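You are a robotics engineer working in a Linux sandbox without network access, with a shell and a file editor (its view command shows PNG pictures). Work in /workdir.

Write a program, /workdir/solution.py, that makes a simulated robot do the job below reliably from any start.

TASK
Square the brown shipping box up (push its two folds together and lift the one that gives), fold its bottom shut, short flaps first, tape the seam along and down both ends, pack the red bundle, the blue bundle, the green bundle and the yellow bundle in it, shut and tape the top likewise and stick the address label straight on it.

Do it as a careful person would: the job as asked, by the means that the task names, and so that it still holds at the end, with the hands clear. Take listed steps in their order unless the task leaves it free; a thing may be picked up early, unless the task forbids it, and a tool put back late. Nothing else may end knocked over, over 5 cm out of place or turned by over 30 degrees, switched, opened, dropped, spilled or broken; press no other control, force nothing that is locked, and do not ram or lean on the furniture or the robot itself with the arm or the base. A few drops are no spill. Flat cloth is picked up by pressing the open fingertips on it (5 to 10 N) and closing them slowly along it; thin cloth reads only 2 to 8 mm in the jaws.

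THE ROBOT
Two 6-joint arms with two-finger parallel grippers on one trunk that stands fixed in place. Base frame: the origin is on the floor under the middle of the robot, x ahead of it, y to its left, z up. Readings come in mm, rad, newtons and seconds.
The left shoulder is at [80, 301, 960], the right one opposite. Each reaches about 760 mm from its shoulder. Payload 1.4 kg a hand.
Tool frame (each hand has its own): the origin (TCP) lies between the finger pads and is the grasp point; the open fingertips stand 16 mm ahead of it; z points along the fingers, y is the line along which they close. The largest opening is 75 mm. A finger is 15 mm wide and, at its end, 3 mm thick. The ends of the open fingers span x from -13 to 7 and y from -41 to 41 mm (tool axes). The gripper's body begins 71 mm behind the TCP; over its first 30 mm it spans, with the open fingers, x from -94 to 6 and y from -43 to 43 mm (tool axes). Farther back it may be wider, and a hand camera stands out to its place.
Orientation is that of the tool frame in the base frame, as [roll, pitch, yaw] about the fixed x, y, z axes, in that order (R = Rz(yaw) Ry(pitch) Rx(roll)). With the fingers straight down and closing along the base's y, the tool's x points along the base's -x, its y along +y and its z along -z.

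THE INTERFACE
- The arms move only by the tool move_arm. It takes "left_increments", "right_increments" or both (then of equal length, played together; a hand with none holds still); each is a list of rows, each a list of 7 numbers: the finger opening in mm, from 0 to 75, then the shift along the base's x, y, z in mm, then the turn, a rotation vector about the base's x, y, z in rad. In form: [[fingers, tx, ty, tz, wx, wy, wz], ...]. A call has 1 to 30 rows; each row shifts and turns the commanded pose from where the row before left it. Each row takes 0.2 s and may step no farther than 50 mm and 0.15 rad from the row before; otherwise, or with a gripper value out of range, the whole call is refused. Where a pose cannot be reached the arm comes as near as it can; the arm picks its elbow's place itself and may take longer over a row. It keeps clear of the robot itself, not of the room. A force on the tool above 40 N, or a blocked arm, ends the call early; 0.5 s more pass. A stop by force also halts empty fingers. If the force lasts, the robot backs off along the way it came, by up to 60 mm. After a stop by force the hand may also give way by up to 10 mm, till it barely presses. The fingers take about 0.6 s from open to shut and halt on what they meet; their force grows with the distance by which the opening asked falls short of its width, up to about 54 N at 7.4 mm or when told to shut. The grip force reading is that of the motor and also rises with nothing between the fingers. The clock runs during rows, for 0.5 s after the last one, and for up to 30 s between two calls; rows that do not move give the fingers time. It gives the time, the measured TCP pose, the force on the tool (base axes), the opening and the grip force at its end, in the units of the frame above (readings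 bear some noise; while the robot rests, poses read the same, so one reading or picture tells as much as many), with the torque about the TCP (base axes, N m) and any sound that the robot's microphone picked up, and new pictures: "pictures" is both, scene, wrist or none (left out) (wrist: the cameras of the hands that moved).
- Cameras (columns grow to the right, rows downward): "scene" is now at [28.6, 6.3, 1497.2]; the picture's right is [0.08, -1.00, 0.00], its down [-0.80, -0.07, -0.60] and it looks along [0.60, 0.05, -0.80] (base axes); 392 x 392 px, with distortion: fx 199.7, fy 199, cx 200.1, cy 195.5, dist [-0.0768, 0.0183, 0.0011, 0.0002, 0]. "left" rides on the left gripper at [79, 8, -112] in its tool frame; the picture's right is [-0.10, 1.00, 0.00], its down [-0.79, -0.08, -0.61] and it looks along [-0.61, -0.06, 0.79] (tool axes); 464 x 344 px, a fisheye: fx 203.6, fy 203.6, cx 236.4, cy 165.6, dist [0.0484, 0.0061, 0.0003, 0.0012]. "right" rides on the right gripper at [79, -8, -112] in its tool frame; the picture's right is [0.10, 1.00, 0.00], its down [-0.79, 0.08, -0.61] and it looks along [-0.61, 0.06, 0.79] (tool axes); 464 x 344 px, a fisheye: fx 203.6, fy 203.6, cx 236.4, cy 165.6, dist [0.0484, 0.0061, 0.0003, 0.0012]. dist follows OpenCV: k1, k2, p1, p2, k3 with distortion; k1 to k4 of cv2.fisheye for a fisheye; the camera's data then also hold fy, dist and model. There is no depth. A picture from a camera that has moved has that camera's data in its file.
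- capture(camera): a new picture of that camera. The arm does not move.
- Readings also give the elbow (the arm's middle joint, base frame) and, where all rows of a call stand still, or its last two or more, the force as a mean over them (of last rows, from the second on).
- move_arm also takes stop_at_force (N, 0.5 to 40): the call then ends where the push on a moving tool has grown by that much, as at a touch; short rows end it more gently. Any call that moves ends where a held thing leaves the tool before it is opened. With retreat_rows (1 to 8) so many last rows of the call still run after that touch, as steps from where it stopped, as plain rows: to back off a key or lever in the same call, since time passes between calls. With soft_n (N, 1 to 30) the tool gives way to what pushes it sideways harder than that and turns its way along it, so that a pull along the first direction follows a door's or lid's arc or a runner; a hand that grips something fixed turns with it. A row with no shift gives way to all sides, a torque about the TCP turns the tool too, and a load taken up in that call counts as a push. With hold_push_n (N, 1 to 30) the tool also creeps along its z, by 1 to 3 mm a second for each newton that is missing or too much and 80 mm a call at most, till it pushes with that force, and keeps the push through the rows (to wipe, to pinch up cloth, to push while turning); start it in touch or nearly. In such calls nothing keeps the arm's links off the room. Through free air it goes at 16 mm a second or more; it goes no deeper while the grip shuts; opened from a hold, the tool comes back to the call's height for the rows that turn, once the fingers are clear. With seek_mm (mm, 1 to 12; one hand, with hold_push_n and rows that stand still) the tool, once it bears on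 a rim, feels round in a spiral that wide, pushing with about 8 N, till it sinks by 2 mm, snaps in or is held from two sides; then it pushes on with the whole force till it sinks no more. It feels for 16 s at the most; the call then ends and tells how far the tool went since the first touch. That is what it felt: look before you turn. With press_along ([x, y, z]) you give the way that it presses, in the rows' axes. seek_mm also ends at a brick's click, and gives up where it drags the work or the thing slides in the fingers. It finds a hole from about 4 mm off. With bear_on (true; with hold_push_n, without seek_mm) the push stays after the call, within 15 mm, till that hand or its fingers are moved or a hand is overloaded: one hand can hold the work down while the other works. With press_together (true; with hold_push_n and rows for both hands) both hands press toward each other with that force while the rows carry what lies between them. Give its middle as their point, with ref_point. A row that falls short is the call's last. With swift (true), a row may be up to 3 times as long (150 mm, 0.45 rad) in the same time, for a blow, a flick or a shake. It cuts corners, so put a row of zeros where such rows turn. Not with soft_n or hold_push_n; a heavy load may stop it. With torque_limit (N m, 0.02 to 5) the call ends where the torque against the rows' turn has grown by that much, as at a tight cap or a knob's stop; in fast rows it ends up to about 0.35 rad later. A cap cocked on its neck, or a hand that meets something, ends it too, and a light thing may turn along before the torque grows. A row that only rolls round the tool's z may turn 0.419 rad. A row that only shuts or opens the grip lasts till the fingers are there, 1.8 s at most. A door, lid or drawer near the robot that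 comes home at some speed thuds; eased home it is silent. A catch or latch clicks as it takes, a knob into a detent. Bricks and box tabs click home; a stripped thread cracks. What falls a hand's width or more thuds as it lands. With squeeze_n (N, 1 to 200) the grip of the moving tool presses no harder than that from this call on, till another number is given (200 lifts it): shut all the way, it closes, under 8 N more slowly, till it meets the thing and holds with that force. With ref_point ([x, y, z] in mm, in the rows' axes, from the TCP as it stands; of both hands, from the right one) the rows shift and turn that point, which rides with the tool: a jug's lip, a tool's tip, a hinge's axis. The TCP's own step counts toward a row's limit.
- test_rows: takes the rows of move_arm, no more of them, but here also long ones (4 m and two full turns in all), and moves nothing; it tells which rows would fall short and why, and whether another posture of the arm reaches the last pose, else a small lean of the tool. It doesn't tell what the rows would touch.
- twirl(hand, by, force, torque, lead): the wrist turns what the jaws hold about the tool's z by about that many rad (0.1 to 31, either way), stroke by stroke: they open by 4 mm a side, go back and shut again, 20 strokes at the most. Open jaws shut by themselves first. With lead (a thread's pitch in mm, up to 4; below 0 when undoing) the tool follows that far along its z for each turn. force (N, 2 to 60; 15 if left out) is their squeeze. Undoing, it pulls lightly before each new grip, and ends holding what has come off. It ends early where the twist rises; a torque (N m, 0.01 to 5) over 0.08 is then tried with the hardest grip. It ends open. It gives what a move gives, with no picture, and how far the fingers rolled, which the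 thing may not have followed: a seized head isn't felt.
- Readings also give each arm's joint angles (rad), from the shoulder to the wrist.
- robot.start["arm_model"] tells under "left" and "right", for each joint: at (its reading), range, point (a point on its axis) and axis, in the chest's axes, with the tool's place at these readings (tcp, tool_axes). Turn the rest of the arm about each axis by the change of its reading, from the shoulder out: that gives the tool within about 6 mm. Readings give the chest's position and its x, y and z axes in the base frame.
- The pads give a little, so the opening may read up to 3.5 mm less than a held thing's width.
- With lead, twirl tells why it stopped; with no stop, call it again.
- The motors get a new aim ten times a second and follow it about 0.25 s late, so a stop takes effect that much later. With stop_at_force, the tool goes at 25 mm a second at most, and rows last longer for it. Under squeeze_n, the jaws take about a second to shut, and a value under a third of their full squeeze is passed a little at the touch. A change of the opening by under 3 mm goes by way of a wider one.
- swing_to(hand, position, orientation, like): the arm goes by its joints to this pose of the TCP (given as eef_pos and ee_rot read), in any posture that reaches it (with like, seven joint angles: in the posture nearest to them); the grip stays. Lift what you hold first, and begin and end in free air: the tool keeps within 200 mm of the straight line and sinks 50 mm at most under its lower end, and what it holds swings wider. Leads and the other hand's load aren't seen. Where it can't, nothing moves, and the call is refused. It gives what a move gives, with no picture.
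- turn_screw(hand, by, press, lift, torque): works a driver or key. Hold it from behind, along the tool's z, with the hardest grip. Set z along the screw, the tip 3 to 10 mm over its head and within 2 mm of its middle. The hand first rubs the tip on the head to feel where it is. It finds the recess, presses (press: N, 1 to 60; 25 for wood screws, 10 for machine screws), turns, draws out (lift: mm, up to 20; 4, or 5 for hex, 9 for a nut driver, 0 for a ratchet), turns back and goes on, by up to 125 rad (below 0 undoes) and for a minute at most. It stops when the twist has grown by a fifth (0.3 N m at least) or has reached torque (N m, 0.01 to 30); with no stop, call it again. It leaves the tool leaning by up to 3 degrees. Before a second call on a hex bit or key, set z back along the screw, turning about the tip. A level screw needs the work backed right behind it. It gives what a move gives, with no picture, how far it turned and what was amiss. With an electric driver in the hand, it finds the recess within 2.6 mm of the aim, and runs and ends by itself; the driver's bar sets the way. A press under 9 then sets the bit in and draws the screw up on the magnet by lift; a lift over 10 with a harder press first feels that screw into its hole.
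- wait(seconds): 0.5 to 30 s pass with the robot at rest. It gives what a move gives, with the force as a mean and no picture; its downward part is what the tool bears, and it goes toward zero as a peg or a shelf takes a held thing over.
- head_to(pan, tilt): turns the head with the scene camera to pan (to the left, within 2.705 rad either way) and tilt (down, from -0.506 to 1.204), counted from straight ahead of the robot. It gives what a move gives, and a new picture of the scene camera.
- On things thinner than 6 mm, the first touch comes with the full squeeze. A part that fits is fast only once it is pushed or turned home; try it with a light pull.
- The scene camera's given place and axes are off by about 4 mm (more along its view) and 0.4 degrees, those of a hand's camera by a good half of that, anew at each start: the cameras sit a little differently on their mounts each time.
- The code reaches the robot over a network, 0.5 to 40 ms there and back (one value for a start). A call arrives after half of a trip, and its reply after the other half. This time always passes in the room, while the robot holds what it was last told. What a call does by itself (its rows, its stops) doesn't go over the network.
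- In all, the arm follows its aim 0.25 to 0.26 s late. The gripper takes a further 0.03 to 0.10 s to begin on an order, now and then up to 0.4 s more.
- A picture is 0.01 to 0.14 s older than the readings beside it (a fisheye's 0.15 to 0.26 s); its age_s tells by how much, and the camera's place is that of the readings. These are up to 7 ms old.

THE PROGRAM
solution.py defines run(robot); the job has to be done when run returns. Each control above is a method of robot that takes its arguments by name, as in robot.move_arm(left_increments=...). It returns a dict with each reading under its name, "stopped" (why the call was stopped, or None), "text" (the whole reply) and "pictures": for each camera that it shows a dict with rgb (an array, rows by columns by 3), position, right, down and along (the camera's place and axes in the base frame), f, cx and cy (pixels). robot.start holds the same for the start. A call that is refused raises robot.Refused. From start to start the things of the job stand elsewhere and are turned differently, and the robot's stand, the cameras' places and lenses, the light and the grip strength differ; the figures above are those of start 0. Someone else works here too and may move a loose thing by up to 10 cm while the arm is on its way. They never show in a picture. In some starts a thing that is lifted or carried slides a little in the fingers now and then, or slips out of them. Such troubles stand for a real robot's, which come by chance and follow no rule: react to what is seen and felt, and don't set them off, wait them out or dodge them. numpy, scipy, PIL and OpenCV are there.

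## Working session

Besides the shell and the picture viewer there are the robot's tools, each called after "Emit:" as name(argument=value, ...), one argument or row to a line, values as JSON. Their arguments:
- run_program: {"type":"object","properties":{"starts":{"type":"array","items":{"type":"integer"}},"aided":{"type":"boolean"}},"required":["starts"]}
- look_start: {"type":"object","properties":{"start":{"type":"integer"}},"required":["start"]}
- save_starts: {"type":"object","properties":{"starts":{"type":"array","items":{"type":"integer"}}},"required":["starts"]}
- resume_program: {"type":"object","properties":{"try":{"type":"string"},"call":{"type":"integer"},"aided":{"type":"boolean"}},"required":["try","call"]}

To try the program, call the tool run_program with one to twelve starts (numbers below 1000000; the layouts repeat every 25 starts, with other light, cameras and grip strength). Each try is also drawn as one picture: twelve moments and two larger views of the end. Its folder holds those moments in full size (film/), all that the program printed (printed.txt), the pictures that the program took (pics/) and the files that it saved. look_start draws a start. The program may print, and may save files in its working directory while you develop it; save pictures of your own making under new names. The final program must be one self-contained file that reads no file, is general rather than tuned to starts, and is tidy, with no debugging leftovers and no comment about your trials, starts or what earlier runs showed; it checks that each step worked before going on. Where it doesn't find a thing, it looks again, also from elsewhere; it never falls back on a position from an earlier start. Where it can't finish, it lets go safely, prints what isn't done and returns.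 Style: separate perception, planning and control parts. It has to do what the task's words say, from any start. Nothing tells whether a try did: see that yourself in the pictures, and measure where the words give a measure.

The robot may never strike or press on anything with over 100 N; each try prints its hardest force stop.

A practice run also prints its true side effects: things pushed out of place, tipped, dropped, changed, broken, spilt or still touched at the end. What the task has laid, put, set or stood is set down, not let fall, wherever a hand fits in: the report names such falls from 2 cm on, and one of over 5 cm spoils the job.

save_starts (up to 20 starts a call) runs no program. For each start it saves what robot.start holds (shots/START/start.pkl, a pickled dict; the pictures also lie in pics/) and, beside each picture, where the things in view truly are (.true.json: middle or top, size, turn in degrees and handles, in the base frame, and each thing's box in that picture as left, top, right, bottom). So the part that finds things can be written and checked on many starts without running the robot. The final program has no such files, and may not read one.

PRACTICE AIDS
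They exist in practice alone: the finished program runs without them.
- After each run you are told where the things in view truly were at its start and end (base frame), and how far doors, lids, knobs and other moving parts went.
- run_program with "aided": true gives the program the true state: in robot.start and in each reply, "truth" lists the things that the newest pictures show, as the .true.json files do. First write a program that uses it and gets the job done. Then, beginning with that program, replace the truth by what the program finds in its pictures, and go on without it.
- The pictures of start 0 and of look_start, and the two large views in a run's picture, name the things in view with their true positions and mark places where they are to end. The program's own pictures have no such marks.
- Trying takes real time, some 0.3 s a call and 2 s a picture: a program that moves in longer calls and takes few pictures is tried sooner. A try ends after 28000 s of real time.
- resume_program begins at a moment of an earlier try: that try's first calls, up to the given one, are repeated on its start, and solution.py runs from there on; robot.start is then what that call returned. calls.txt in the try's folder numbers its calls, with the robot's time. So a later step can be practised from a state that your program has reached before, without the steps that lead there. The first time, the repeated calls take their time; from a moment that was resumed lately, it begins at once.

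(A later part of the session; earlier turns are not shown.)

```bash
cd /workdir; ls; wc -l src/*.py
```

```text
bak
brief.py
dev.py
dry.py
ed.py
exp
fake.py
fake_eyes.py
fit.py
fk.sh
flapsat.py
jerr.py
mk.py
old
out.sh
outs.sh
percept.py
pics
runs
shots
show.py
solution.py
src
start0
tmp
trace.py
zoom.py
   182 src/a_geom.py
   181 src/b_things.py
   122 src/c0_view.py
   149 src/c1_match.py
    97 src/c2_calib.py
    88 src/c3_eyes.py
   155 src/d_planning.py
   160 src/e0_handling.py
   108 src/e1_box.py
   161 src/e2_top.py
   247 src/f_control.py
   178 src/g0_handling.py
   403 src/g1_job.py
  2231 total
```

```bash
cd /workdir; cat src/g1_job.py
```

```text
# ============================================================================
# Control: the steps of the job
# ============================================================================
class Job(Handler):
    def __init__(self, robot):
        super().__init__(robot)
        self.loose, self.gun_home, self.lane = ["gun", *BUNDLES], None, 0.0

    def steps(self):
        def shutting(end):
            return [(f"folding the {end} shut", self.fold_flaps), (f"taping the {end}", self.tape)]

        return [("looking the table over", self.survey),
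                ("making room", self.make_room),
                ("squaring the box up", self.square),
                ("standing the box bottom up", self.stand_up),
                *shutting("bottom"),
                ("turning the box over", self.turn_over),
                *((f"packing the {NAMES[name]}", self.pack, name) for name in BUNDLES),
                *shutting("top"),
                ("putting the tape gun back", self.put_gun_back),
                ("sticking the label on", self.label)]

    def survey(self):
        """Find everything, and calibrate the arms on the flat box and the instruction card."""
        rig, scene = self.rig, self.scene
        self.park(*self.arms)
        rig.turn_head(0.0)
        views = self.views()
        self.eyes.survey(views[0])
        for name in NAMES:
            if not self.eyes.find(name, views):
                self.locate(name)
        for goals in self.plan.vantage_points():
            with suppress(NoRoom):
                rig.travel(goals)
                views += [rig.view(hand) for hand in HANDS]
        self.park(*self.arms)
        calibration = Calibration(rig.arms, views, scene.box.foot, scene.places["leaflet"])
        if np.median(calibration.agreement) < 0.6 or calibration.agreement[0] < 0.5:
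            raise Trouble("the cameras' views of the box don't agree")
        rig.adopt(calibration)
        foot, scene.places["leaflet"] = calibration.things(calibration.values)
        scene.put("box", foot)
        views = self.views()
        scene.places["table"] = find_table(views[0])
        for name in NAMES:
            self.eyes.find(name, views)
        self.gun_home = scene.frame("gun")

    def make_room(self):
        """Clear the things from around the flat box, and slide it to where both hands reach it well."""
        self.locate("box")
        foot = self.plan.squaring_place()
        self.clear(self.plan.work_zone() + self.plan.squaring_zone(foot), self.loose)
        for _ in range(3):
            if np.less(gap(self.scene.box.foot, foot), (16, 0.07)).all():
                return
            self.drag("box", self.approach("box", self.plan.slide, foot), 7)
            self.locate("box", *self.arms)
        raise Trouble("the flat box doesn't slide")

    def square(self):
        """Push the folds together, lift the right one, and bend the walls past square so that they stay there."""
        rig, left, right = self.rig, self.left, self.right
        plan = self.approach("box", self.plan.squaring)
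        flat = self.scene.box
        left.push_point, right.push_point = TIP, FOLD_FINGER - 8 * EZ

        def lift(shear, newtons=0.0, down=0.0, up=0.0):
            return flat.foot @ fold_lift(shear, up), flat.foot[:3, :3] @ (0, newtons, -down)

        def hold(newtons):
            return flat.foot @ FOLD_STOP, flat.foot[:3, :3] @ (0, -newtons, -1 - newtons / 12)

        self.reach(plan, flat.foot, 0.15, rest=1)
        rig.settle(left, right)
        self.reach(plan, flat.foot, step=8)
        for newtons in (28, 33):
            for stage, step in (([(2, 0), (2, newtons)], 5), ([(14, newtons)], 6), ([(22, 18), (32, 9), (45, 4)], 8)):
                rig.move({left: [hold(n) for _, n in stage], right: [lift(*s) for s in stage]}, step, rest=3)
            if self.eyes.shear(self.views(), [flat.raised(a) for a in (10, 40)]) > 27:
                break
            rig.move({right: [lift(a, 4) for a in (30, 15, 2)]}, 12)
        else:
            raise Trouble("the box doesn't open")
        rig.move({left: hold(2), right: [lift(a, 2) for a in range(54, 100, 9)] + [lift(100, 1, 3)]}, 12)
        rig.move({left: [(left.goal, EASE), flat.foot @ shifted(FOLD_STOP, (-10, 45, 50)),
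                         flat.foot @ shifted(FOLD_STOP, (-60, 190, 150))]}, 25)
        rig.move({right: [lift(a, 1, 2) for a in range(105, 136, 5)]}, 12)
        rig.wait(4)
        rig.move({right: [lift(a, up=up) for a, up in zip(range(130, 79, -10), (8, 12, 12, 15, 26, 45))]}, 10)
        rig.move({right: shifted(right.goal, (-50, -120, 20))})
        self.eyes.shear(self.views(), [flat.raised(85)])

    def stand_up(self):
        self.clear(self.plan.work_zone() + self.plan.turning_zone(self.scene.box.foot), self.loose)
        self.tip(90, self.plan.feet(10))

    def turn_over(self):
        """Two quarter turns bring the taped bottom down."""
        feet = self.plan.feet(0)
        self.clear(self.plan.work_zone() + self.plan.turning_zone(feet[0][0]), self.loose)
        while self.scene.box.lower != Carton.SHUT:
            self.tip(0 if abs(self.scene.box.yaw) > 10 else 90, feet)

    def tip(self, angle, feet):
        """Squeeze the box between the hands, turn it and set it down."""
        plan = self.approach("box", self.plan.turn, angle, feet)
        before = self.scene.box
        self.reach(plan, before.foot, step=7)
        for arm in self.arms:
            arm.push_point = NAIL
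        for way in ([before.foot], plan.way):
            self.rig.move({t.arm: [(t.at(frame), -7 * t.arm.side * frame[:3, 1]) for frame in way]
                           for t in plan.touches}, 15, rest=2)
        self.rig.press({arm: EASE for arm in self.arms}, rest=2)
        self.scene.box = plan.result
        self.reach(plan, plan.way[-1], 1)
        if angle and self.eyes.stance(self.views(), [plan.result, before.changed(foot=feet[0][0])]):
            raise Trouble("the box didn't turn with the hands")

    def bring_box(self, feet, leeway=(32, 0.15)):
        """See to it that the upright box stands near the first of the feet, or at least on one of them."""
        self.locate("box")
        if np.greater(gap(self.scene.box.foot, feet[0][0]), leeway).any():
            if self.scene.box.upper == Carton.SHUT:
                self.tip(0, feet)
            else:
                self.swing(feet[0][0])

    def swing(self, foot, tuck=0):
        """Pinch a flap, fold it in if asked, and turn the box by it."""
        rig, left, right = self.rig, self.left, self.right
        planning = (self.plan.tow, foot) if self.scene.box.upper == Carton.OPEN else (self.plan.pinch, foot, tuck)
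        plan = self.approach("box", *planning)
        box = self.scene.box
        self.reach(plan, box.foot, rest=1)
        rig.jaws({left: SHUT}, rows=4)
        if not 1 < left.width < 8:
            raise Trouble(f"the jaws shut to {left.width:.0f} mm on the flap")
        self.scene.box = plan.result.changed(foot=blend(box.foot, foot, 0.5))
        rig.move({left: plan.way[1:5]}, 12, rest=1)
        if tuck:
            rig.move({right: [(right.goal, EASE), shifted(right.goal, box.foot[:3, :3] @ (20, 0, 40)),
                              shifted(right.goal, box.foot[:3, :3] @ (150, 0, 50))]}, 20)
        rig.move({left: plan.way[5:]}, 20, rest=2)
        self.scene.box = plan.result
        rig.jaws({left: plan.touches[0].width})
        rig.move({left: left.goal @ pose(EZ * -55)})

    def fold(self, plan, strokes, step=12, rest=2):
        """Take hands with their flaps through angles, pushing so hard at each: {arm: (angles, newtons)}."""
        box, paths = self.scene.box, {}
        for arm, manner in plan.result.items():
            if arm in strokes:
                arm.push_point = NAIL
                paths[arm] = [(box.foot @ folding(box, a, *manner), -n * (box.foot @ box.flap(manner[0], a))[:3, 0])
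                              for a, n in np.broadcast(*strokes[arm])]
        self.rig.move(paths, step, rest=rest)

    def on_flap(self, arm, k):
        """At what angle the fingertips stand about a flap's hinge, and how far from it."""
        out, _, up = apply(inv(self.scene.box.foot @ self.scene.box.flap(k, 0)) @ arm.pose, NAIL)
        return deg(math.atan2(-out, up)), math.hypot(out, up)

    def note_flap(self, k, angle):
        upper = self.scene.box.upper
        self.scene.box = self.scene.box.changed(upper=(*upper[:k], angle, *upper[k + 1:]))

    def fold_flaps(self):
        """A long flap jams on short ones that spring up, so it is tucked over them while a hand keeps them down."""
        feet = self.plan.feet(-25)
        if self.scene.box.upper[2] < 35:
            self.fold_short_flaps()
            self.swing(feet[0][0], tuck=72)
        self.bring_box(feet, (45, 0.2))
        self.fold_long_flaps()

    def fold_short_flaps(self):
        """Crease the short flaps as far as the contents allow. The right hand stays on its flap."""
        left, right = self.arms
        self.bring_box(self.plan.feet(-80), (40, 0.2))
        limit, firmly = (103, 7) if self.scene.packed else (152, 3.5)
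        jobs = {right: (0, -8, limit)} if self.scene.box.upper[2] else {left: (1, -8, 152), right: (0, -8, limit)}
        plan = self.approach("box", self.plan.flaps, jobs)
        for k in (0, 1):
            self.note_flap(k, 88)
        angles = np.arange(2, 153, 10)
        newtons = np.interp(angles, (0, 55), (0, 3.5))
        self.fold(plan, {left: (angles, newtons),
                         right: (np.minimum(angles, limit), np.where(angles > limit, firmly, newtons))})
        self.rig.wait(4)
        short = [arm for arm, (k, *_) in jobs.items() if self.on_flap(arm, k)[0] < (88, 132)[k]]
        angles = np.arange(140, 50, -12)
        self.fold(plan, {left: (angles, 0), right: (np.clip(angles, 100, limit), firmly / 2)}, 15, 0)
        if short:
            raise Trouble(f"the {short[0].name} short flap doesn't fold far enough")

    def fold_long_flaps(self):
        """Crease the long flaps in turn. The left hand bears on its flap, so that the right one can't shove the box."""
        rests = self.scene.box.upper
        jobs = {self.left: (2, rests[2] - 8, 90), self.right: (3, rests[3] - 8, 90)}
        plan = self.approach("box", self.plan.flaps, jobs)
        self.fold(plan, {arm: ([rests[k]], 0) for arm, (k, *_) in jobs.items()}, rest=0)
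        for arm, (k, *_) in jobs.items():
            self.fold(plan, {arm: (np.linspace(rests[k], 90, 10), np.linspace(2, 8, 10))})
            self.locate("box")
            angle, radius = self.on_flap(arm, k)
            if abs(angle - 90) > 17 or not 35 < radius < 92:
                self.note_flap(k, 0.8 * rests[k])
                self.rig.move({a: (shifted(a.goal, self.scene.box.foot[:3, :3] @ (0, 70 * a.side, 60)), EASE)
                               for a in self.arms}, 12)
                raise Trouble(f"the {arm.name} long flap jams")
            self.note_flap(k, Carton.AJAR[k])
            self.rig.press({self.left: -18 * EZ})
        self.rig.wait(3)
        self.fold(plan, dict.fromkeys(self.arms, (range(90, 20, -10), (4, 2, 1, 0, 0, 0, 0))), 15, 0)

    def take_gun(self):
        """Take the gun the way round that taping needs; turn it on the table first if that is out of reach."""
        for zone in (self.plan.work_zone(), []):
            with suppress(NoRoom):
                return self.pick("gun", self.plan.take_gun)
            with suppress(NoRoom):
                self.shift("gun", zone, for_use=True)
        return self.pick("gun", self.plan.take_gun)

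    def hold_down(self, plan, newtons):
        self.left.push_point = NAIL
        touch, foot = plan.touches[0], self.scene.box.foot
        ajar = self.scene.box.upper != Carton.SHUT
        self.rig.move({self.left: [touch.at(foot, 0.65), (touch.at(foot, 0.35), -EZ * 6 * ajar),
                                   (touch.at(foot), -EZ * 10 * ajar), (touch.at(foot), -EZ * newtons)]}, 8, rest=2)
        self.scene.box = self.scene.box.changed(upper=Carton.SHUT)

    def roll(self, *stops, step=7):
        """Take the roller through stops (along the seam, height, tilt, push along, push down); tell what was heard."""
        box, arm = self.scene.box, self.right
        self.rig.heard, arm.push_point = "", apply(inv(arm.grasp), ROLLER)
        lane = box.foot @ pose(EY * self.lane)
        self.rig.move({arm: [(lane @ rolling(box, *stop) @ arm.grasp, -ahead * lane[:3, 0] - down * EZ)
                             for *stop, ahead, down in stops]}, step, rest=2)
        return self.rig.heard

    def tape(self):
        """Lay one strip up the far end, along the seam and down the near end."""
        self.seam()
        self.bring_box(self.plan.feet(-25))
        if not self.right.thing:
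            self.take_gun()
        self.start_strip()
        self.finish_strip()
        self.park(self.left)
        self.set_aside(self.right)
        if self.seam().mean() < 0.95:
            raise Trouble("the tape doesn't cover the whole seam")

    def seam(self):
        """Look where the seam is taped. A bit of tape at its far end keeps the flaps shut."""
        self.scene.box = self.scene.box.changed(upper=Carton.AJAR)
        self.park(*self.arms)
        self.scene.box = self.scene.box.changed(upper=Carton.SHUT)
        self.locate("box")
        taped = self.eyes.tape(self.views()[0])
        if not taped[1:4].all():
            self.scene.box = self.scene.box.changed(upper=Carton.AJAR)
        return taped

    def start_strip(self):
        """While the left hand holds the flaps down, roll up the far end and a short way along the seam."""
        rig, right = self.rig, self.right
        rig.travel({right: self.scene.box.foot @ shifted(rolling(self.scene.box, -170, 20, 80), (0, -60, 0)) @ right.grasp})
        self.hold_down(self.approach("box", self.plan.hold), 17)
        self.locate("box", self.left)
        self.check_grasp(right)
        self.lane = 0
        self.roll((-165, 10, 87, 0, 0), (-160, -46, 87, 0, 0), step=20)
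        rig.settle(right)
        for self.lane, height, push in ((1, -46, 6.5), (1, -38, 7.5), (-13, -40, 7.5), (15, -40, 7.5)):
            if "rip" in self.roll((-148, height, 87, 0, 0), (-136, height, 87, 0, 0), (-136, height, 87, push, 0)):
                break
        else:
            raise Trouble("the tape doesn't take hold on the box's end")
        self.roll((-136, -17, 87, 6.5, 0), (-136, -16, 87, 0, 0))
        self.roll((-140, -4, 85, 0, 0), (-140, 30, 70, 0, 0), (-110, 32, 58, 0, 0), (-110, 20, 55, 0, 0),
                  (-110, 12, 55, 0, 1), (-110, 12, 55, 0, 6.5), step=12)
        self.roll((-60, 12, 55, 0, 6.5))

    def finish_strip(self):
        """The left hand makes way and holds the box beside the seam; roll on, down the near end, and part the tape."""
        rig, left, foot = self.rig, self.left, self.scene.box.foot
        beside = self.plan.hold(beside=True)
        rig.move({left: [(shifted(left.goal, foot[:3, :3] @ way), -EZ * push)
                         for way, push in (((-8, 0, 0), 3), ((-45, 15, 8), 0), ((-55, 120, 35), 0))]}, 20)
        left.grip = beside.touches[0].width
        rig.travel({left: beside.touches[0].at(foot, 1)})
        self.hold_down(beside, 17)
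        self.roll((110, 12, 42, 0, 6.5), (116, 14, 40, 0, 2), (135, 14, 40, 0, 0), (155, 10, 40, 0, 0), (150, -14, 40, 0, 0))
        self.roll((136, -14, 40, 0, 0), (136, -14, 40, -6.5, 0))
        self.roll((136, -60, 40, -6.5, 0), (136, -60, 40, 0, 0))
        rig.move({self.right: self.plan.parting()}, 15)
        rig.move({left: [(left.goal, EASE), shifted(left.goal, (0, 40, 60))]}, 20)

    def put_gun_back(self):
        self.locate("box")
        if not self.plan.gun_returns(self.gun_home):
            self.tip(0, self.plan.feet(0, aside=70))
        plan = self.pick("gun", lambda: self.plan.move("gun", self.plan.gun_returns(self.gun_home)))
        self.put(self.right, plan.way[0])
        self.locate("gun", self.right)
        if np.greater(gap(self.scene.frame("gun"), self.gun_home), (40, 0.2)).any():
            raise Trouble("the tape gun isn't back in its place")

    def pack(self, name):
        rig, arm = self.rig, self.left
        self.park(*self.arms)
        self.bring_box([(self.plan.packing_place(), 0)])
        for _ in range(5):
            with suppress(NoRoom):
                self.pick(name, self.plan.take_for_packing, name)
                break
            self.shift(name, [], for_use=True)
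        else:
            raise Trouble(f"the {NAMES[name]} can't be taken so that it fits into the box")
        rig.travel({arm: self.scene.box.foot @ choose(self.plan.lowering(arm.grasp), "lower the bundle")[0]})
        self.locate("box", arm)
        way = [self.scene.box.foot @ T for T in choose(self.plan.lowering(arm.grasp), "lower the bundle")]
        rig.move({arm: way[0]})
        rig.settle(arm)
        rig.move({arm: way[1:-1]}, 20, rest=1)
        rig.settle(arm, rounds=1)
        rig.move({arm: shifted(way[-1], -EZ)}, 10, rest=2)
        place = arm.pose @ inv(arm.grasp)
        self.release(arm, arm.width + 10)
        rig.move({arm: way[-2::-1]}, 20, rest=1)
        if not self.eyes.packed(name, [rig.view(arm.name)], pose(place[:3, 3], rz(bearing(place[:3, 0])))):
            raise Trouble(f"the {NAMES[name]} doesn't show in the box")
        self.loose.remove(name)

    def label(self):
        """Peel the label off its feeder and stick it on one half of the lid, along the seam."""
        self.park(*self.arms)
        self.locate("box")
        if not self.plan.label_plans(self.scene.box):
            self.tip(0, self.plan.label_feet())
        plan = self.approach("feeder", self.plan.take_label)
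        self.peel(plan)
        self.stick(*plan.result)
        self.locate("box")
        wanted = self.scene.box.foot @ self.scene.box.lid @ pose(EY * plan.result[1])
        seen = self.eyes.label(self.views(), wanted)
        if seen is None or gap(seen, wanted)[1] > rad(10):
            raise Spoilt("the label doesn't show straight on the lid")

    def peel(self, plan):
        rig, arm, feeder = self.rig, self.right, self.scene.frame("feeder")
        self.reach(plan, feeder, step=8, rest=1)
        rig.settle(arm)
        rig.jaws({arm: SHUT}, rows=5)
        rig.move({arm: [shifted(arm.goal, EZ * up) for up in (8, 50, 110)]}, 7)

    def stick(self, grasp, side, slope):
        """Lay the label's far end on the lid, hold it there while the jaws slide off, and press the rest on."""
        rig, left, right = self.rig, self.left, self.right
        box = self.scene.box
        rig.travel({right: laying(box, side, slope, 120) @ grasp, left: self.plan.smoothing(30, side + 90).at(box.foot, 2)})
        if self.eyes.label(self.views(), self.scene.frame("feeder")) is not None:
            raise Trouble("the label is still on its feeder")
        self.locate("box", left)
        box = self.scene.box
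        rig.move({right: laying(box, side, slope, 100) @ grasp})
        rig.settle(right)
        rig.move({right: [laying(box, side, slope, h) @ grasp for h in (70, 55, 40, 28, 15)]}, 5, rest=2)
        self.smooth(30, side)
        rig.jaws({right: 8}, rows=4)
        back = -unit(right.goal[:3, 2] * (1, 1, 0))
        rig.move({right: shifted(right.goal, 48 * back)}, 4, rest=1)
        rig.move({right: shifted(right.goal, 10 * back + 50 * EZ)}, 12)
        self.park(right)
        for x in (0, -32):
            self.smooth(x, side)
        rig.move({left: [(left.goal, EASE), shifted(left.goal, EZ * 50)]}, 15)
        self.park(left)

    def smooth(self, x, y):
        arm, touch, foot = self.left, self.plan.smoothing(x, y), self.scene.box.foot
        arm.grip, arm.push_point = touch.width, NAIL
        self.rig.move({arm: [(arm.goal, EASE), shifted(arm.goal, EZ * 25 * arm.push.any()), touch.at(foot, 1)]}, 15)
        self.rig.move({arm: [touch.at(foot), (touch.at(foot), -9 * EZ)]}, 6, rest=4)


def run(robot):
    job = Job(robot)
    steps = job.steps()
    for k, (_, step, *args) in enumerate(steps):
        try:
            job.attempt(step, *args)
        except (Trouble, robot.Refused) as trouble:
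            job.let_go()
            print(f"Giving up: {trouble}. Not done: {'; '.join(s[0] for s in steps[k:])}.")
            return
    print("The box is packed, taped and labelled.")
```

```bash
cd /workdir; cat src/b_things.py src/d_planning.py
```

```text
# ============================================================================
# Shapes of the things (mm)
# ============================================================================
TABLE = 740.0
BUNDLES = ("red", "blue", "green", "yellow")
NAMES = {"box": "box", "gun": "tape gun", "feeder": "label feeder", **{c: c + " bundle" for c in BUNDLES}}
HANDS = ("left", "right")
OPEN, SHUT = 75.0, 0.0              # of the jaws
EASE = np.zeros(3)                  # no push
DOWN = aim(-EZ, -EX)                # tool axes with the fingers straight down
TIP = vec(0, 0, 16)                 # between the fingertips, in the tool frame
NAIL = vec(6, 0, 16)                # the fingertips' edge on the camera side
KNUCKLE = vec(-13, 0, 16)           # and on the other side
ROLLER = vec(235, -30, 0)           # in the tape gun's frame: origin in the handle, x toward the head


class Block:
    """A cuboid part of a thing."""
    UNIT = lattice((-1, 1), (-1, 1), (-1, 1))

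    def __init__(self, place, size, colour=None):
        self.place = pose(place) if len(place) == 3 else place
        self.half, self.colour = np.asarray(size, float) / 2, colour

    def at(self, frame):
        return type(self)(frame @ self.place, 2 * self.half, self.colour)

    def corners(self):
        return apply(self.place, self.UNIT * self.half)

    def filling(self, spacing=18):
        points = apply(self.place, lattice(*(np.linspace(-h, h, 2 + int(2 * h / spacing)) for h in self.half)))
        return np.vstack([self.corners(), points[self.distance(points) < 0.1]])

    def excess(self, local):
        return np.abs(local) - self.half

    def distance(self, points):
        d = self.excess(apply(inv(self.place), points))
        return np.sqrt((np.maximum(d, 0) ** 2).sum(-1)) + np.minimum(d.max(-1), 0)


class Drum(Block):
    """A round part, with its axis along z."""
    UNIT = np.array([(math.cos(a), math.sin(a), z) for a in np.arange(20) * np.pi / 10 for z in (-1, 1)])

    def excess(self, local):
        return np.stack([np.hypot(local[..., 0], local[..., 1]), np.abs(local[..., 2])], -1) - self.half[1:]


def bundle_parts(colour):
    return [Block((0, 0, 0), (135, 45, 34)),
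            Block((-9, 0, 17), (117, 43, 0), "white"), Drum((45, 0, 17), (44, 44, 0), "white"),
            Block((0, 0, 0), (38, 45, 34), colour), Block((-57, 0, 17), (7, 40, 0), colour)]


LABEL = Block((0, 0, 0), (114, 76, 0), "white")
LEAFLET = Block(pose(R=ry(29)) @ pose((0, 0, 151.5)), (0, 422, 303))
PARTS = {
    "table": [Block((360, 0, -25), (720, 1300, 50))],
    "leaflet": [LEAFLET],
    "feeder": [Block((27, 0, -38), (118, 120, 74), "dark"), LABEL],
    "gun": [Block((135, -20, -27), (230, 25, 4)), Block((225, -15, 0), (25, 40, 54)), Drum(ROLLER, (24, 24, 54)),
            Drum((129, 27, 0), (110, 110, 48), "orange"), Drum((129, 27, 25), (76, 76, 2), "blue"),
            Block((0, 0, 0), (122, 22, 32), "blue")],
    **{colour: bundle_parts(colour) for colour in BUNDLES},
}
BODY = [Block((40, 0, 760), (250, 870, 200)), Drum((-45, 0, 1200), (70, 70, 700))]


class Carton:
    """The box, in the frame of its foot on the table. Its middle has x along the seam, z toward the upper flaps."""
    LENGTH, WIDTH, HEIGHT, FLAP, CARD = 248.0, 178.0, 102.0, 86.0, 4.0
    OPEN, AJAR, SHUT = (0, 0, 0, 0), (88, 88, 51, 51), (90, 90, 90, 90)   # flaps at +x, -x, +y, -y
    HINGES = [pose(R=rz(turn)) @ pose((out, 0, up))
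              for turn, out, up in ((0, 122, 47), (180, 122, 47), (90, 87, 51), (-90, 87, 51))]
    LYING = ry(-90) @ rz(-90)       # on a long wall, with the z end toward the robot
    FLAT = 2.0                      # the angle between the walls at a fold, before squaring

    def __init__(self, foot, stance=np.eye(3), shear=90.0, upper=OPEN, lower=OPEN):
        self.foot, self.stance, self.shear, self.upper, self.lower = foot, stance, shear, upper, lower
        panels = [p.at(pose(R=stance)) for p in self.panels()]
        height = -min(p.corners()[:, 2].min() for p in panels)
        self.parts = [p.at(pose(EZ * height)) for p in panels]
        self.middle = pose(EZ * height, stance)
        self.lid = self.middle @ pose(EZ * (self.HEIGHT + self.CARD) / 2)      # the middle of the shut upper face
        self.yaw = bearing(foot[:3, 0])

    def changed(self, **changes):
        fields = {k: getattr(self, k) for k in ("foot", "stance", "shear", "upper", "lower")}
        return Carton(**{**fields, **changes})

    def panels(self):
        lean = rz(self.shear - 90)
        for k, hinge in enumerate(self.HINGES):
            out = hinge[:3, 0]
            inside = pose(120 * out, lean @ hinge[:3, :3]) if k < 2 else pose(lean @ out * 85, hinge[:3, :3])
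            wall, span = inside @ pose(EX * self.CARD / 2), (174 if k < 2 else 244)
            yield Block(wall, (self.CARD, span, 2 * hinge[2, 3]), "brown")
            for end, angle in ((np.eye(3), self.upper[k]), (rx(180), self.lower[k])):
                flap = wall @ pose(R=end) @ pose(EZ * hinge[2, 3], ry(-angle)) @ pose(EZ * self.FLAP / 2)
                yield Block(flap, (self.CARD, span - 8, self.FLAP), "brown")

    def raised(self, shear):
        """The lying box at another shear, with the wall that it lies on where it is."""
        slide = 85 * (math.cos(rad(self.shear)) - math.cos(rad(shear)))
        return self.changed(foot=self.foot @ pose(EY * slide), shear=shear)

    def settled(self):
        """The same box; if it stands on an end, described from the end that is up."""
        if abs(self.stance[2, 2]) < 0.9:
            return self
        foot = self.foot @ pose(R=rz(wrap(bearing(self.stance[:, 0]) + 45, 180) - 45))
        ends = (self.shear, self.upper, self.lower) if self.stance[2, 2] > 0 else (180 - self.shear, self.lower, self.upper)
        return Carton(foot, np.eye(3), *ends)

    def flap(self, k, angle):
        """The frame of upper flap k when folded in by angle: z from its hinge to its rim, x outward."""
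        return self.middle @ self.HINGES[k] @ pose(R=ry(-angle))


FLAT_BOX = Carton(pose(), Carton.LYING, Carton.FLAT)


class Scene:
    """Where the things were last seen or put."""

    def __init__(self):
        self.places = {"table": pose((200, 0, TABLE + 85))}     # till it is seen: the table with all that is on it
        self.box, self.packed = None, {}                        # packed things lie in the frame of the box's foot

    def knows(self, name):
        return self.box is not None if name == "box" else name in self.places or name in self.packed

    def frame(self, name):
        if name in self.packed:
            return self.box.foot @ self.packed[name]
        return self.box.foot if name == "box" else self.places[name]

    def parts(self, name):
        return (self.box or FLAT_BOX).parts if name == "box" else PARTS[name]

    def put(self, name, place):
        if name == "box":
            self.box = (self.box or FLAT_BOX).changed(foot=place)
        else:
            self.places[name] = place

    def only(self, *names):
        return [p.at(self.frame(name)) for name in names if self.knows(name) for p in self.parts(name)]

    def blocks(self, *without):
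        return self.only(*(name for name in (*self.places, "box") if name not in without))


@lru_cache(64)
def hand_outline(width):
    """Points on the fingers, the gripper's body and the camera, in the tool frame."""
    parts = []
    for s in np.linspace(0, 1, 8):
        across = vec(width / 2, width / 2 + 3 + 27 * s)
        parts.append(lattice(np.linspace(-13 - 77 * s, 6, 2 + int(6 * s)), np.r_[across, -across], [16 - 71 * s]))
    parts.append(lattice(np.linspace(-94, 6, 7), np.linspace(-45, 45, 6), [-71, -101]))
    turn = np.linspace(0, 2 * np.pi, 10, endpoint=False)
    parts += [np.c_[34 * np.cos(turn) - 44, 34 * np.sin(turn), np.full(10, z)] for z in (-118, -135)]
    parts.append(lattice([73, 97], [-14, 0, 14], [-103, -127]))
    parts.append(lattice(np.arange(10, 70, 12), [-5, 5], [-118]))
    return np.vstack(parts)


LIMB_RADII = np.r_[np.full(6, 45.0), np.full(6, 38.0), 42, 42, 36]


def limb_outline(points, axes, sense):
    """Middles of balls that fill the upper arm (the first six), the forearm and the wrist."""
    s = np.linspace(0, 1, 6, endpoint=False)[:, None]
    shoulder, elbow, knuckle, wrist = (points[..., k:k + 1, :] for k in (1, 2, 3, 4))
    motor = wrist - 45 * sense * axes[..., 4:5, :]
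    return np.concatenate([shoulder + s * (elbow - shoulder), elbow + s * (knuckle - elbow), knuckle, wrist, motor], -2)


# ============================================================================
# Planning: reach, clearance and routes
# ============================================================================
class Trouble(Exception):
    """A step can't be done or didn't work."""


class NoRoom(Trouble):
    """No plan was found; nothing has moved."""


class Spoilt(Trouble):
    """Trying again won't mend it."""


ROOMY = 25.0                        # more clearance than this is of no further use, mm
MM_PER_RAD = 160.0                  # makes a joint's slack comparable to a clearance


def clearance(points, radii, blocks):
    """The least distance between balls (last axis) and blocks."""
    least = np.full(points.shape[:-2], 3 * ROOMY)
    low, high = points.reshape(-1, 3).min(0) - 100, points.reshape(-1, 3).max(0) + 100
    for block in blocks:
        corners = block.corners()
        if (corners.max(0) > low).all() and (corners.min(0) < high).all():
            least = np.minimum(least, (block.distance(points) - radii).min(-1))
    return least


def arm_clearance(arm, track, blocks, width=None, held=None):
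    """How far the arm stays from the blocks, the robot's body and itself, at each posture of the track."""
    points, radii = arm.outline(track, width, held)
    hand = points[:, len(LIMB_RADII):]
    upper_arm = np.array([cdist(h, p[:6]).min() for h, p in zip(hand, points)]) - LIMB_RADII[0]
    return np.minimum(upper_arm, clearance(points[:, 3:], radii[3:], blocks + BODY))


def arms_apart(arm, track, other, other_track):
    (a, ra), (b, rb) = arm.outline(track), other.outline(other_track)
    b = np.broadcast_to(b, (len(a),) + b.shape[1:])
    return np.array([(cdist(p, q) - ra[:, None] - rb).min() for p, q in zip(a, b)]) - 10


class Sweep:
    """Tool poses that an arm has to reach without touching the blocks."""

    def __init__(self, arm, poses, width, blocks=(), held=(), allow=0.0, gain=1.0):
        self.arm, self.width, self.blocks, self.held = arm, width, list(blocks), held
        self.allow, self.gain = allow, gain     # for blocks that have to be approached closely
        self.track = arm.solve(np.array(poses), rough=True)

    def reach(self):
        return MM_PER_RAD * self.arm.chain.slack(self.track).min()

    def room(self):
        track = self.track - self.arm.sag(self.track)
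        return self.gain * (self.allow + arm_clearance(self.arm, track, self.blocks, self.width, self.held).min())


def best_few(options, count, least=3.0):
    """Of options (plan, cost, sweeps), those with the most reach and room to spare for their cost: (merit, plan)."""
    reached = [(min(ROOMY, *(s.reach() for s in sweeps)), cost, plan, sweeps) for plan, cost, sweeps in options]
    best, bar = [], -np.inf
    for spare, cost, plan, sweeps in sorted(reached, key=lambda r: r[1] - r[0]):
        for sweep in sweeps:
            if spare >= least and spare - cost > bar:
                spare = min(spare, sweep.room())
        if spare >= least and spare - cost > bar:
            best = sorted(best + [(spare - cost, plan)], key=lambda b: -b[0])[:count]
            bar = best[-1][0] if len(best) == count else bar
    return best


def choose(options, what):
    for _, plan in best_few(options, 1):
        return plan
    raise NoRoom(f"there is no room or reach to {what}")


def joint_track(arm, postures):
    """Straight through postures in joint space, in steps that fit a row."""
    track = [postures[0]]
    for a, b in zip(postures, postures[1:]):
        way = arm.pose_at(np.linspace(a, b, 9))
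        far, turn = 8 * np.max([gap(A, B) for A, B in zip(way, way[1:])], axis=0)
        track += list(np.linspace(a, b, 1 + max(1, math.ceil(max(far / 44, turn / 0.13))))[1:])
    return np.array(track)


def detours(arm, start, end):
    """Lists of via postures, the shortest first."""
    A, B = arm.pose_at(start), arm.pose_at(end)
    yield []
    for back, up in ((40, 0), (0, 50), (50, 50), (90, 20), (30, 110), (80, 130), (30, 200)):
        a, b = (arm.nearest(shifted(T, EZ * up - back * T[:3, 2])) for T in (A, B))
        yield from ([a], [b], [a, b])
    random = np.random.default_rng(0)
    for spread in np.linspace(0.15, 0.9, 250):
        a, b = (arm.nearest(shifted(T, (EZ * random.random() - T[:3, 2] * random.random()) * 90)) for T in (A, B))
        s = random.uniform(0.2, 0.8)
        middle = (1 - s) * a + s * b + spread * (random.normal(size=6) * 0.7 + (0, -0.5, -0.2, 0, 0, 0))
        yield [a, np.clip(middle, arm.chain.lo + 0.1, arm.chain.hi - 0.1), b]


def easing(arm, track, room):
    """By how much a track beats the clearance that it should gain on leaving its ends."""
    way = np.r_[0, np.cumsum(np.linalg.norm(np.diff(arm.pose_at(track)[:, :3, 3], axis=0), axis=1))]
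    wanted = np.minimum(ROOMY, np.minimum(min(room[0], 15) + 0.12 * way, min(room[-1], 15) + 0.12 * (way[-1] - way)))
    return (room - wanted).min() + 3


def route(arm, start, end, blocks, other=None, other_posture=None):
    """A joint track that keeps clear of the blocks and the other arm, or None."""
    for vias in detours(arm, start, end):
        track = joint_track(arm, [start, *vias, end])
        for probe in (track, resampled(track, 3 * len(track))):
            if easing(arm, probe, arm_clearance(arm, probe, blocks)) < 0:
                break
        else:
            if other is None or easing(arm, track, arms_apart(arm, track, other, other_posture[None])) >= 0:
                return track
    return None


def resampled(track, count):
    s = np.linspace(0, len(track) - 1, count)
    return np.column_stack([np.interp(s, np.arange(len(track)), joint) for joint in track.T])


def routes(arms, ends, blocks):
    """Stages ({arm: track}) that take the arms to their end postures: together if they can, else in turn."""
    left, right = (ends.get(arm, arm.aimed)[None] for arm in arms)
    if arms_apart(arms[0], left, arms[1], right)[0] < 0:
        raise NoRoom("the arms would meet")
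    if len(ends) == 2:
        tracks = {arm: route(arm, arm.aimed, end, blocks) for arm, end in ends.items()}
        if all(t is not None for t in tracks.values()):
            count = max(len(t) for t in tracks.values())
            (a, ta), (b, tb) = ((arm, resampled(t, count)) for arm, t in tracks.items())
            apart = arms_apart(a, ta, b, tb)
            if apart.min() >= min(ROOMY, apart[0] - 3, apart[-1] - 3):
                return [{a: ta, b: tb}]
    for first, second in (arms, arms[::-1]):
        stages = []
        for arm, other, posture in ((first, second, second.aimed), (second, first, ends.get(first, first.aimed))):
            if arm in ends:
                stages.append({arm: route(arm, arm.aimed, ends[arm], blocks, other, posture)})
                if stages[-1][arm] is None:
                    break
        else:
            return stages
    raise NoRoom("there is no free way for the " + " and the ".join(a.name for a in ends) + " arm")
```

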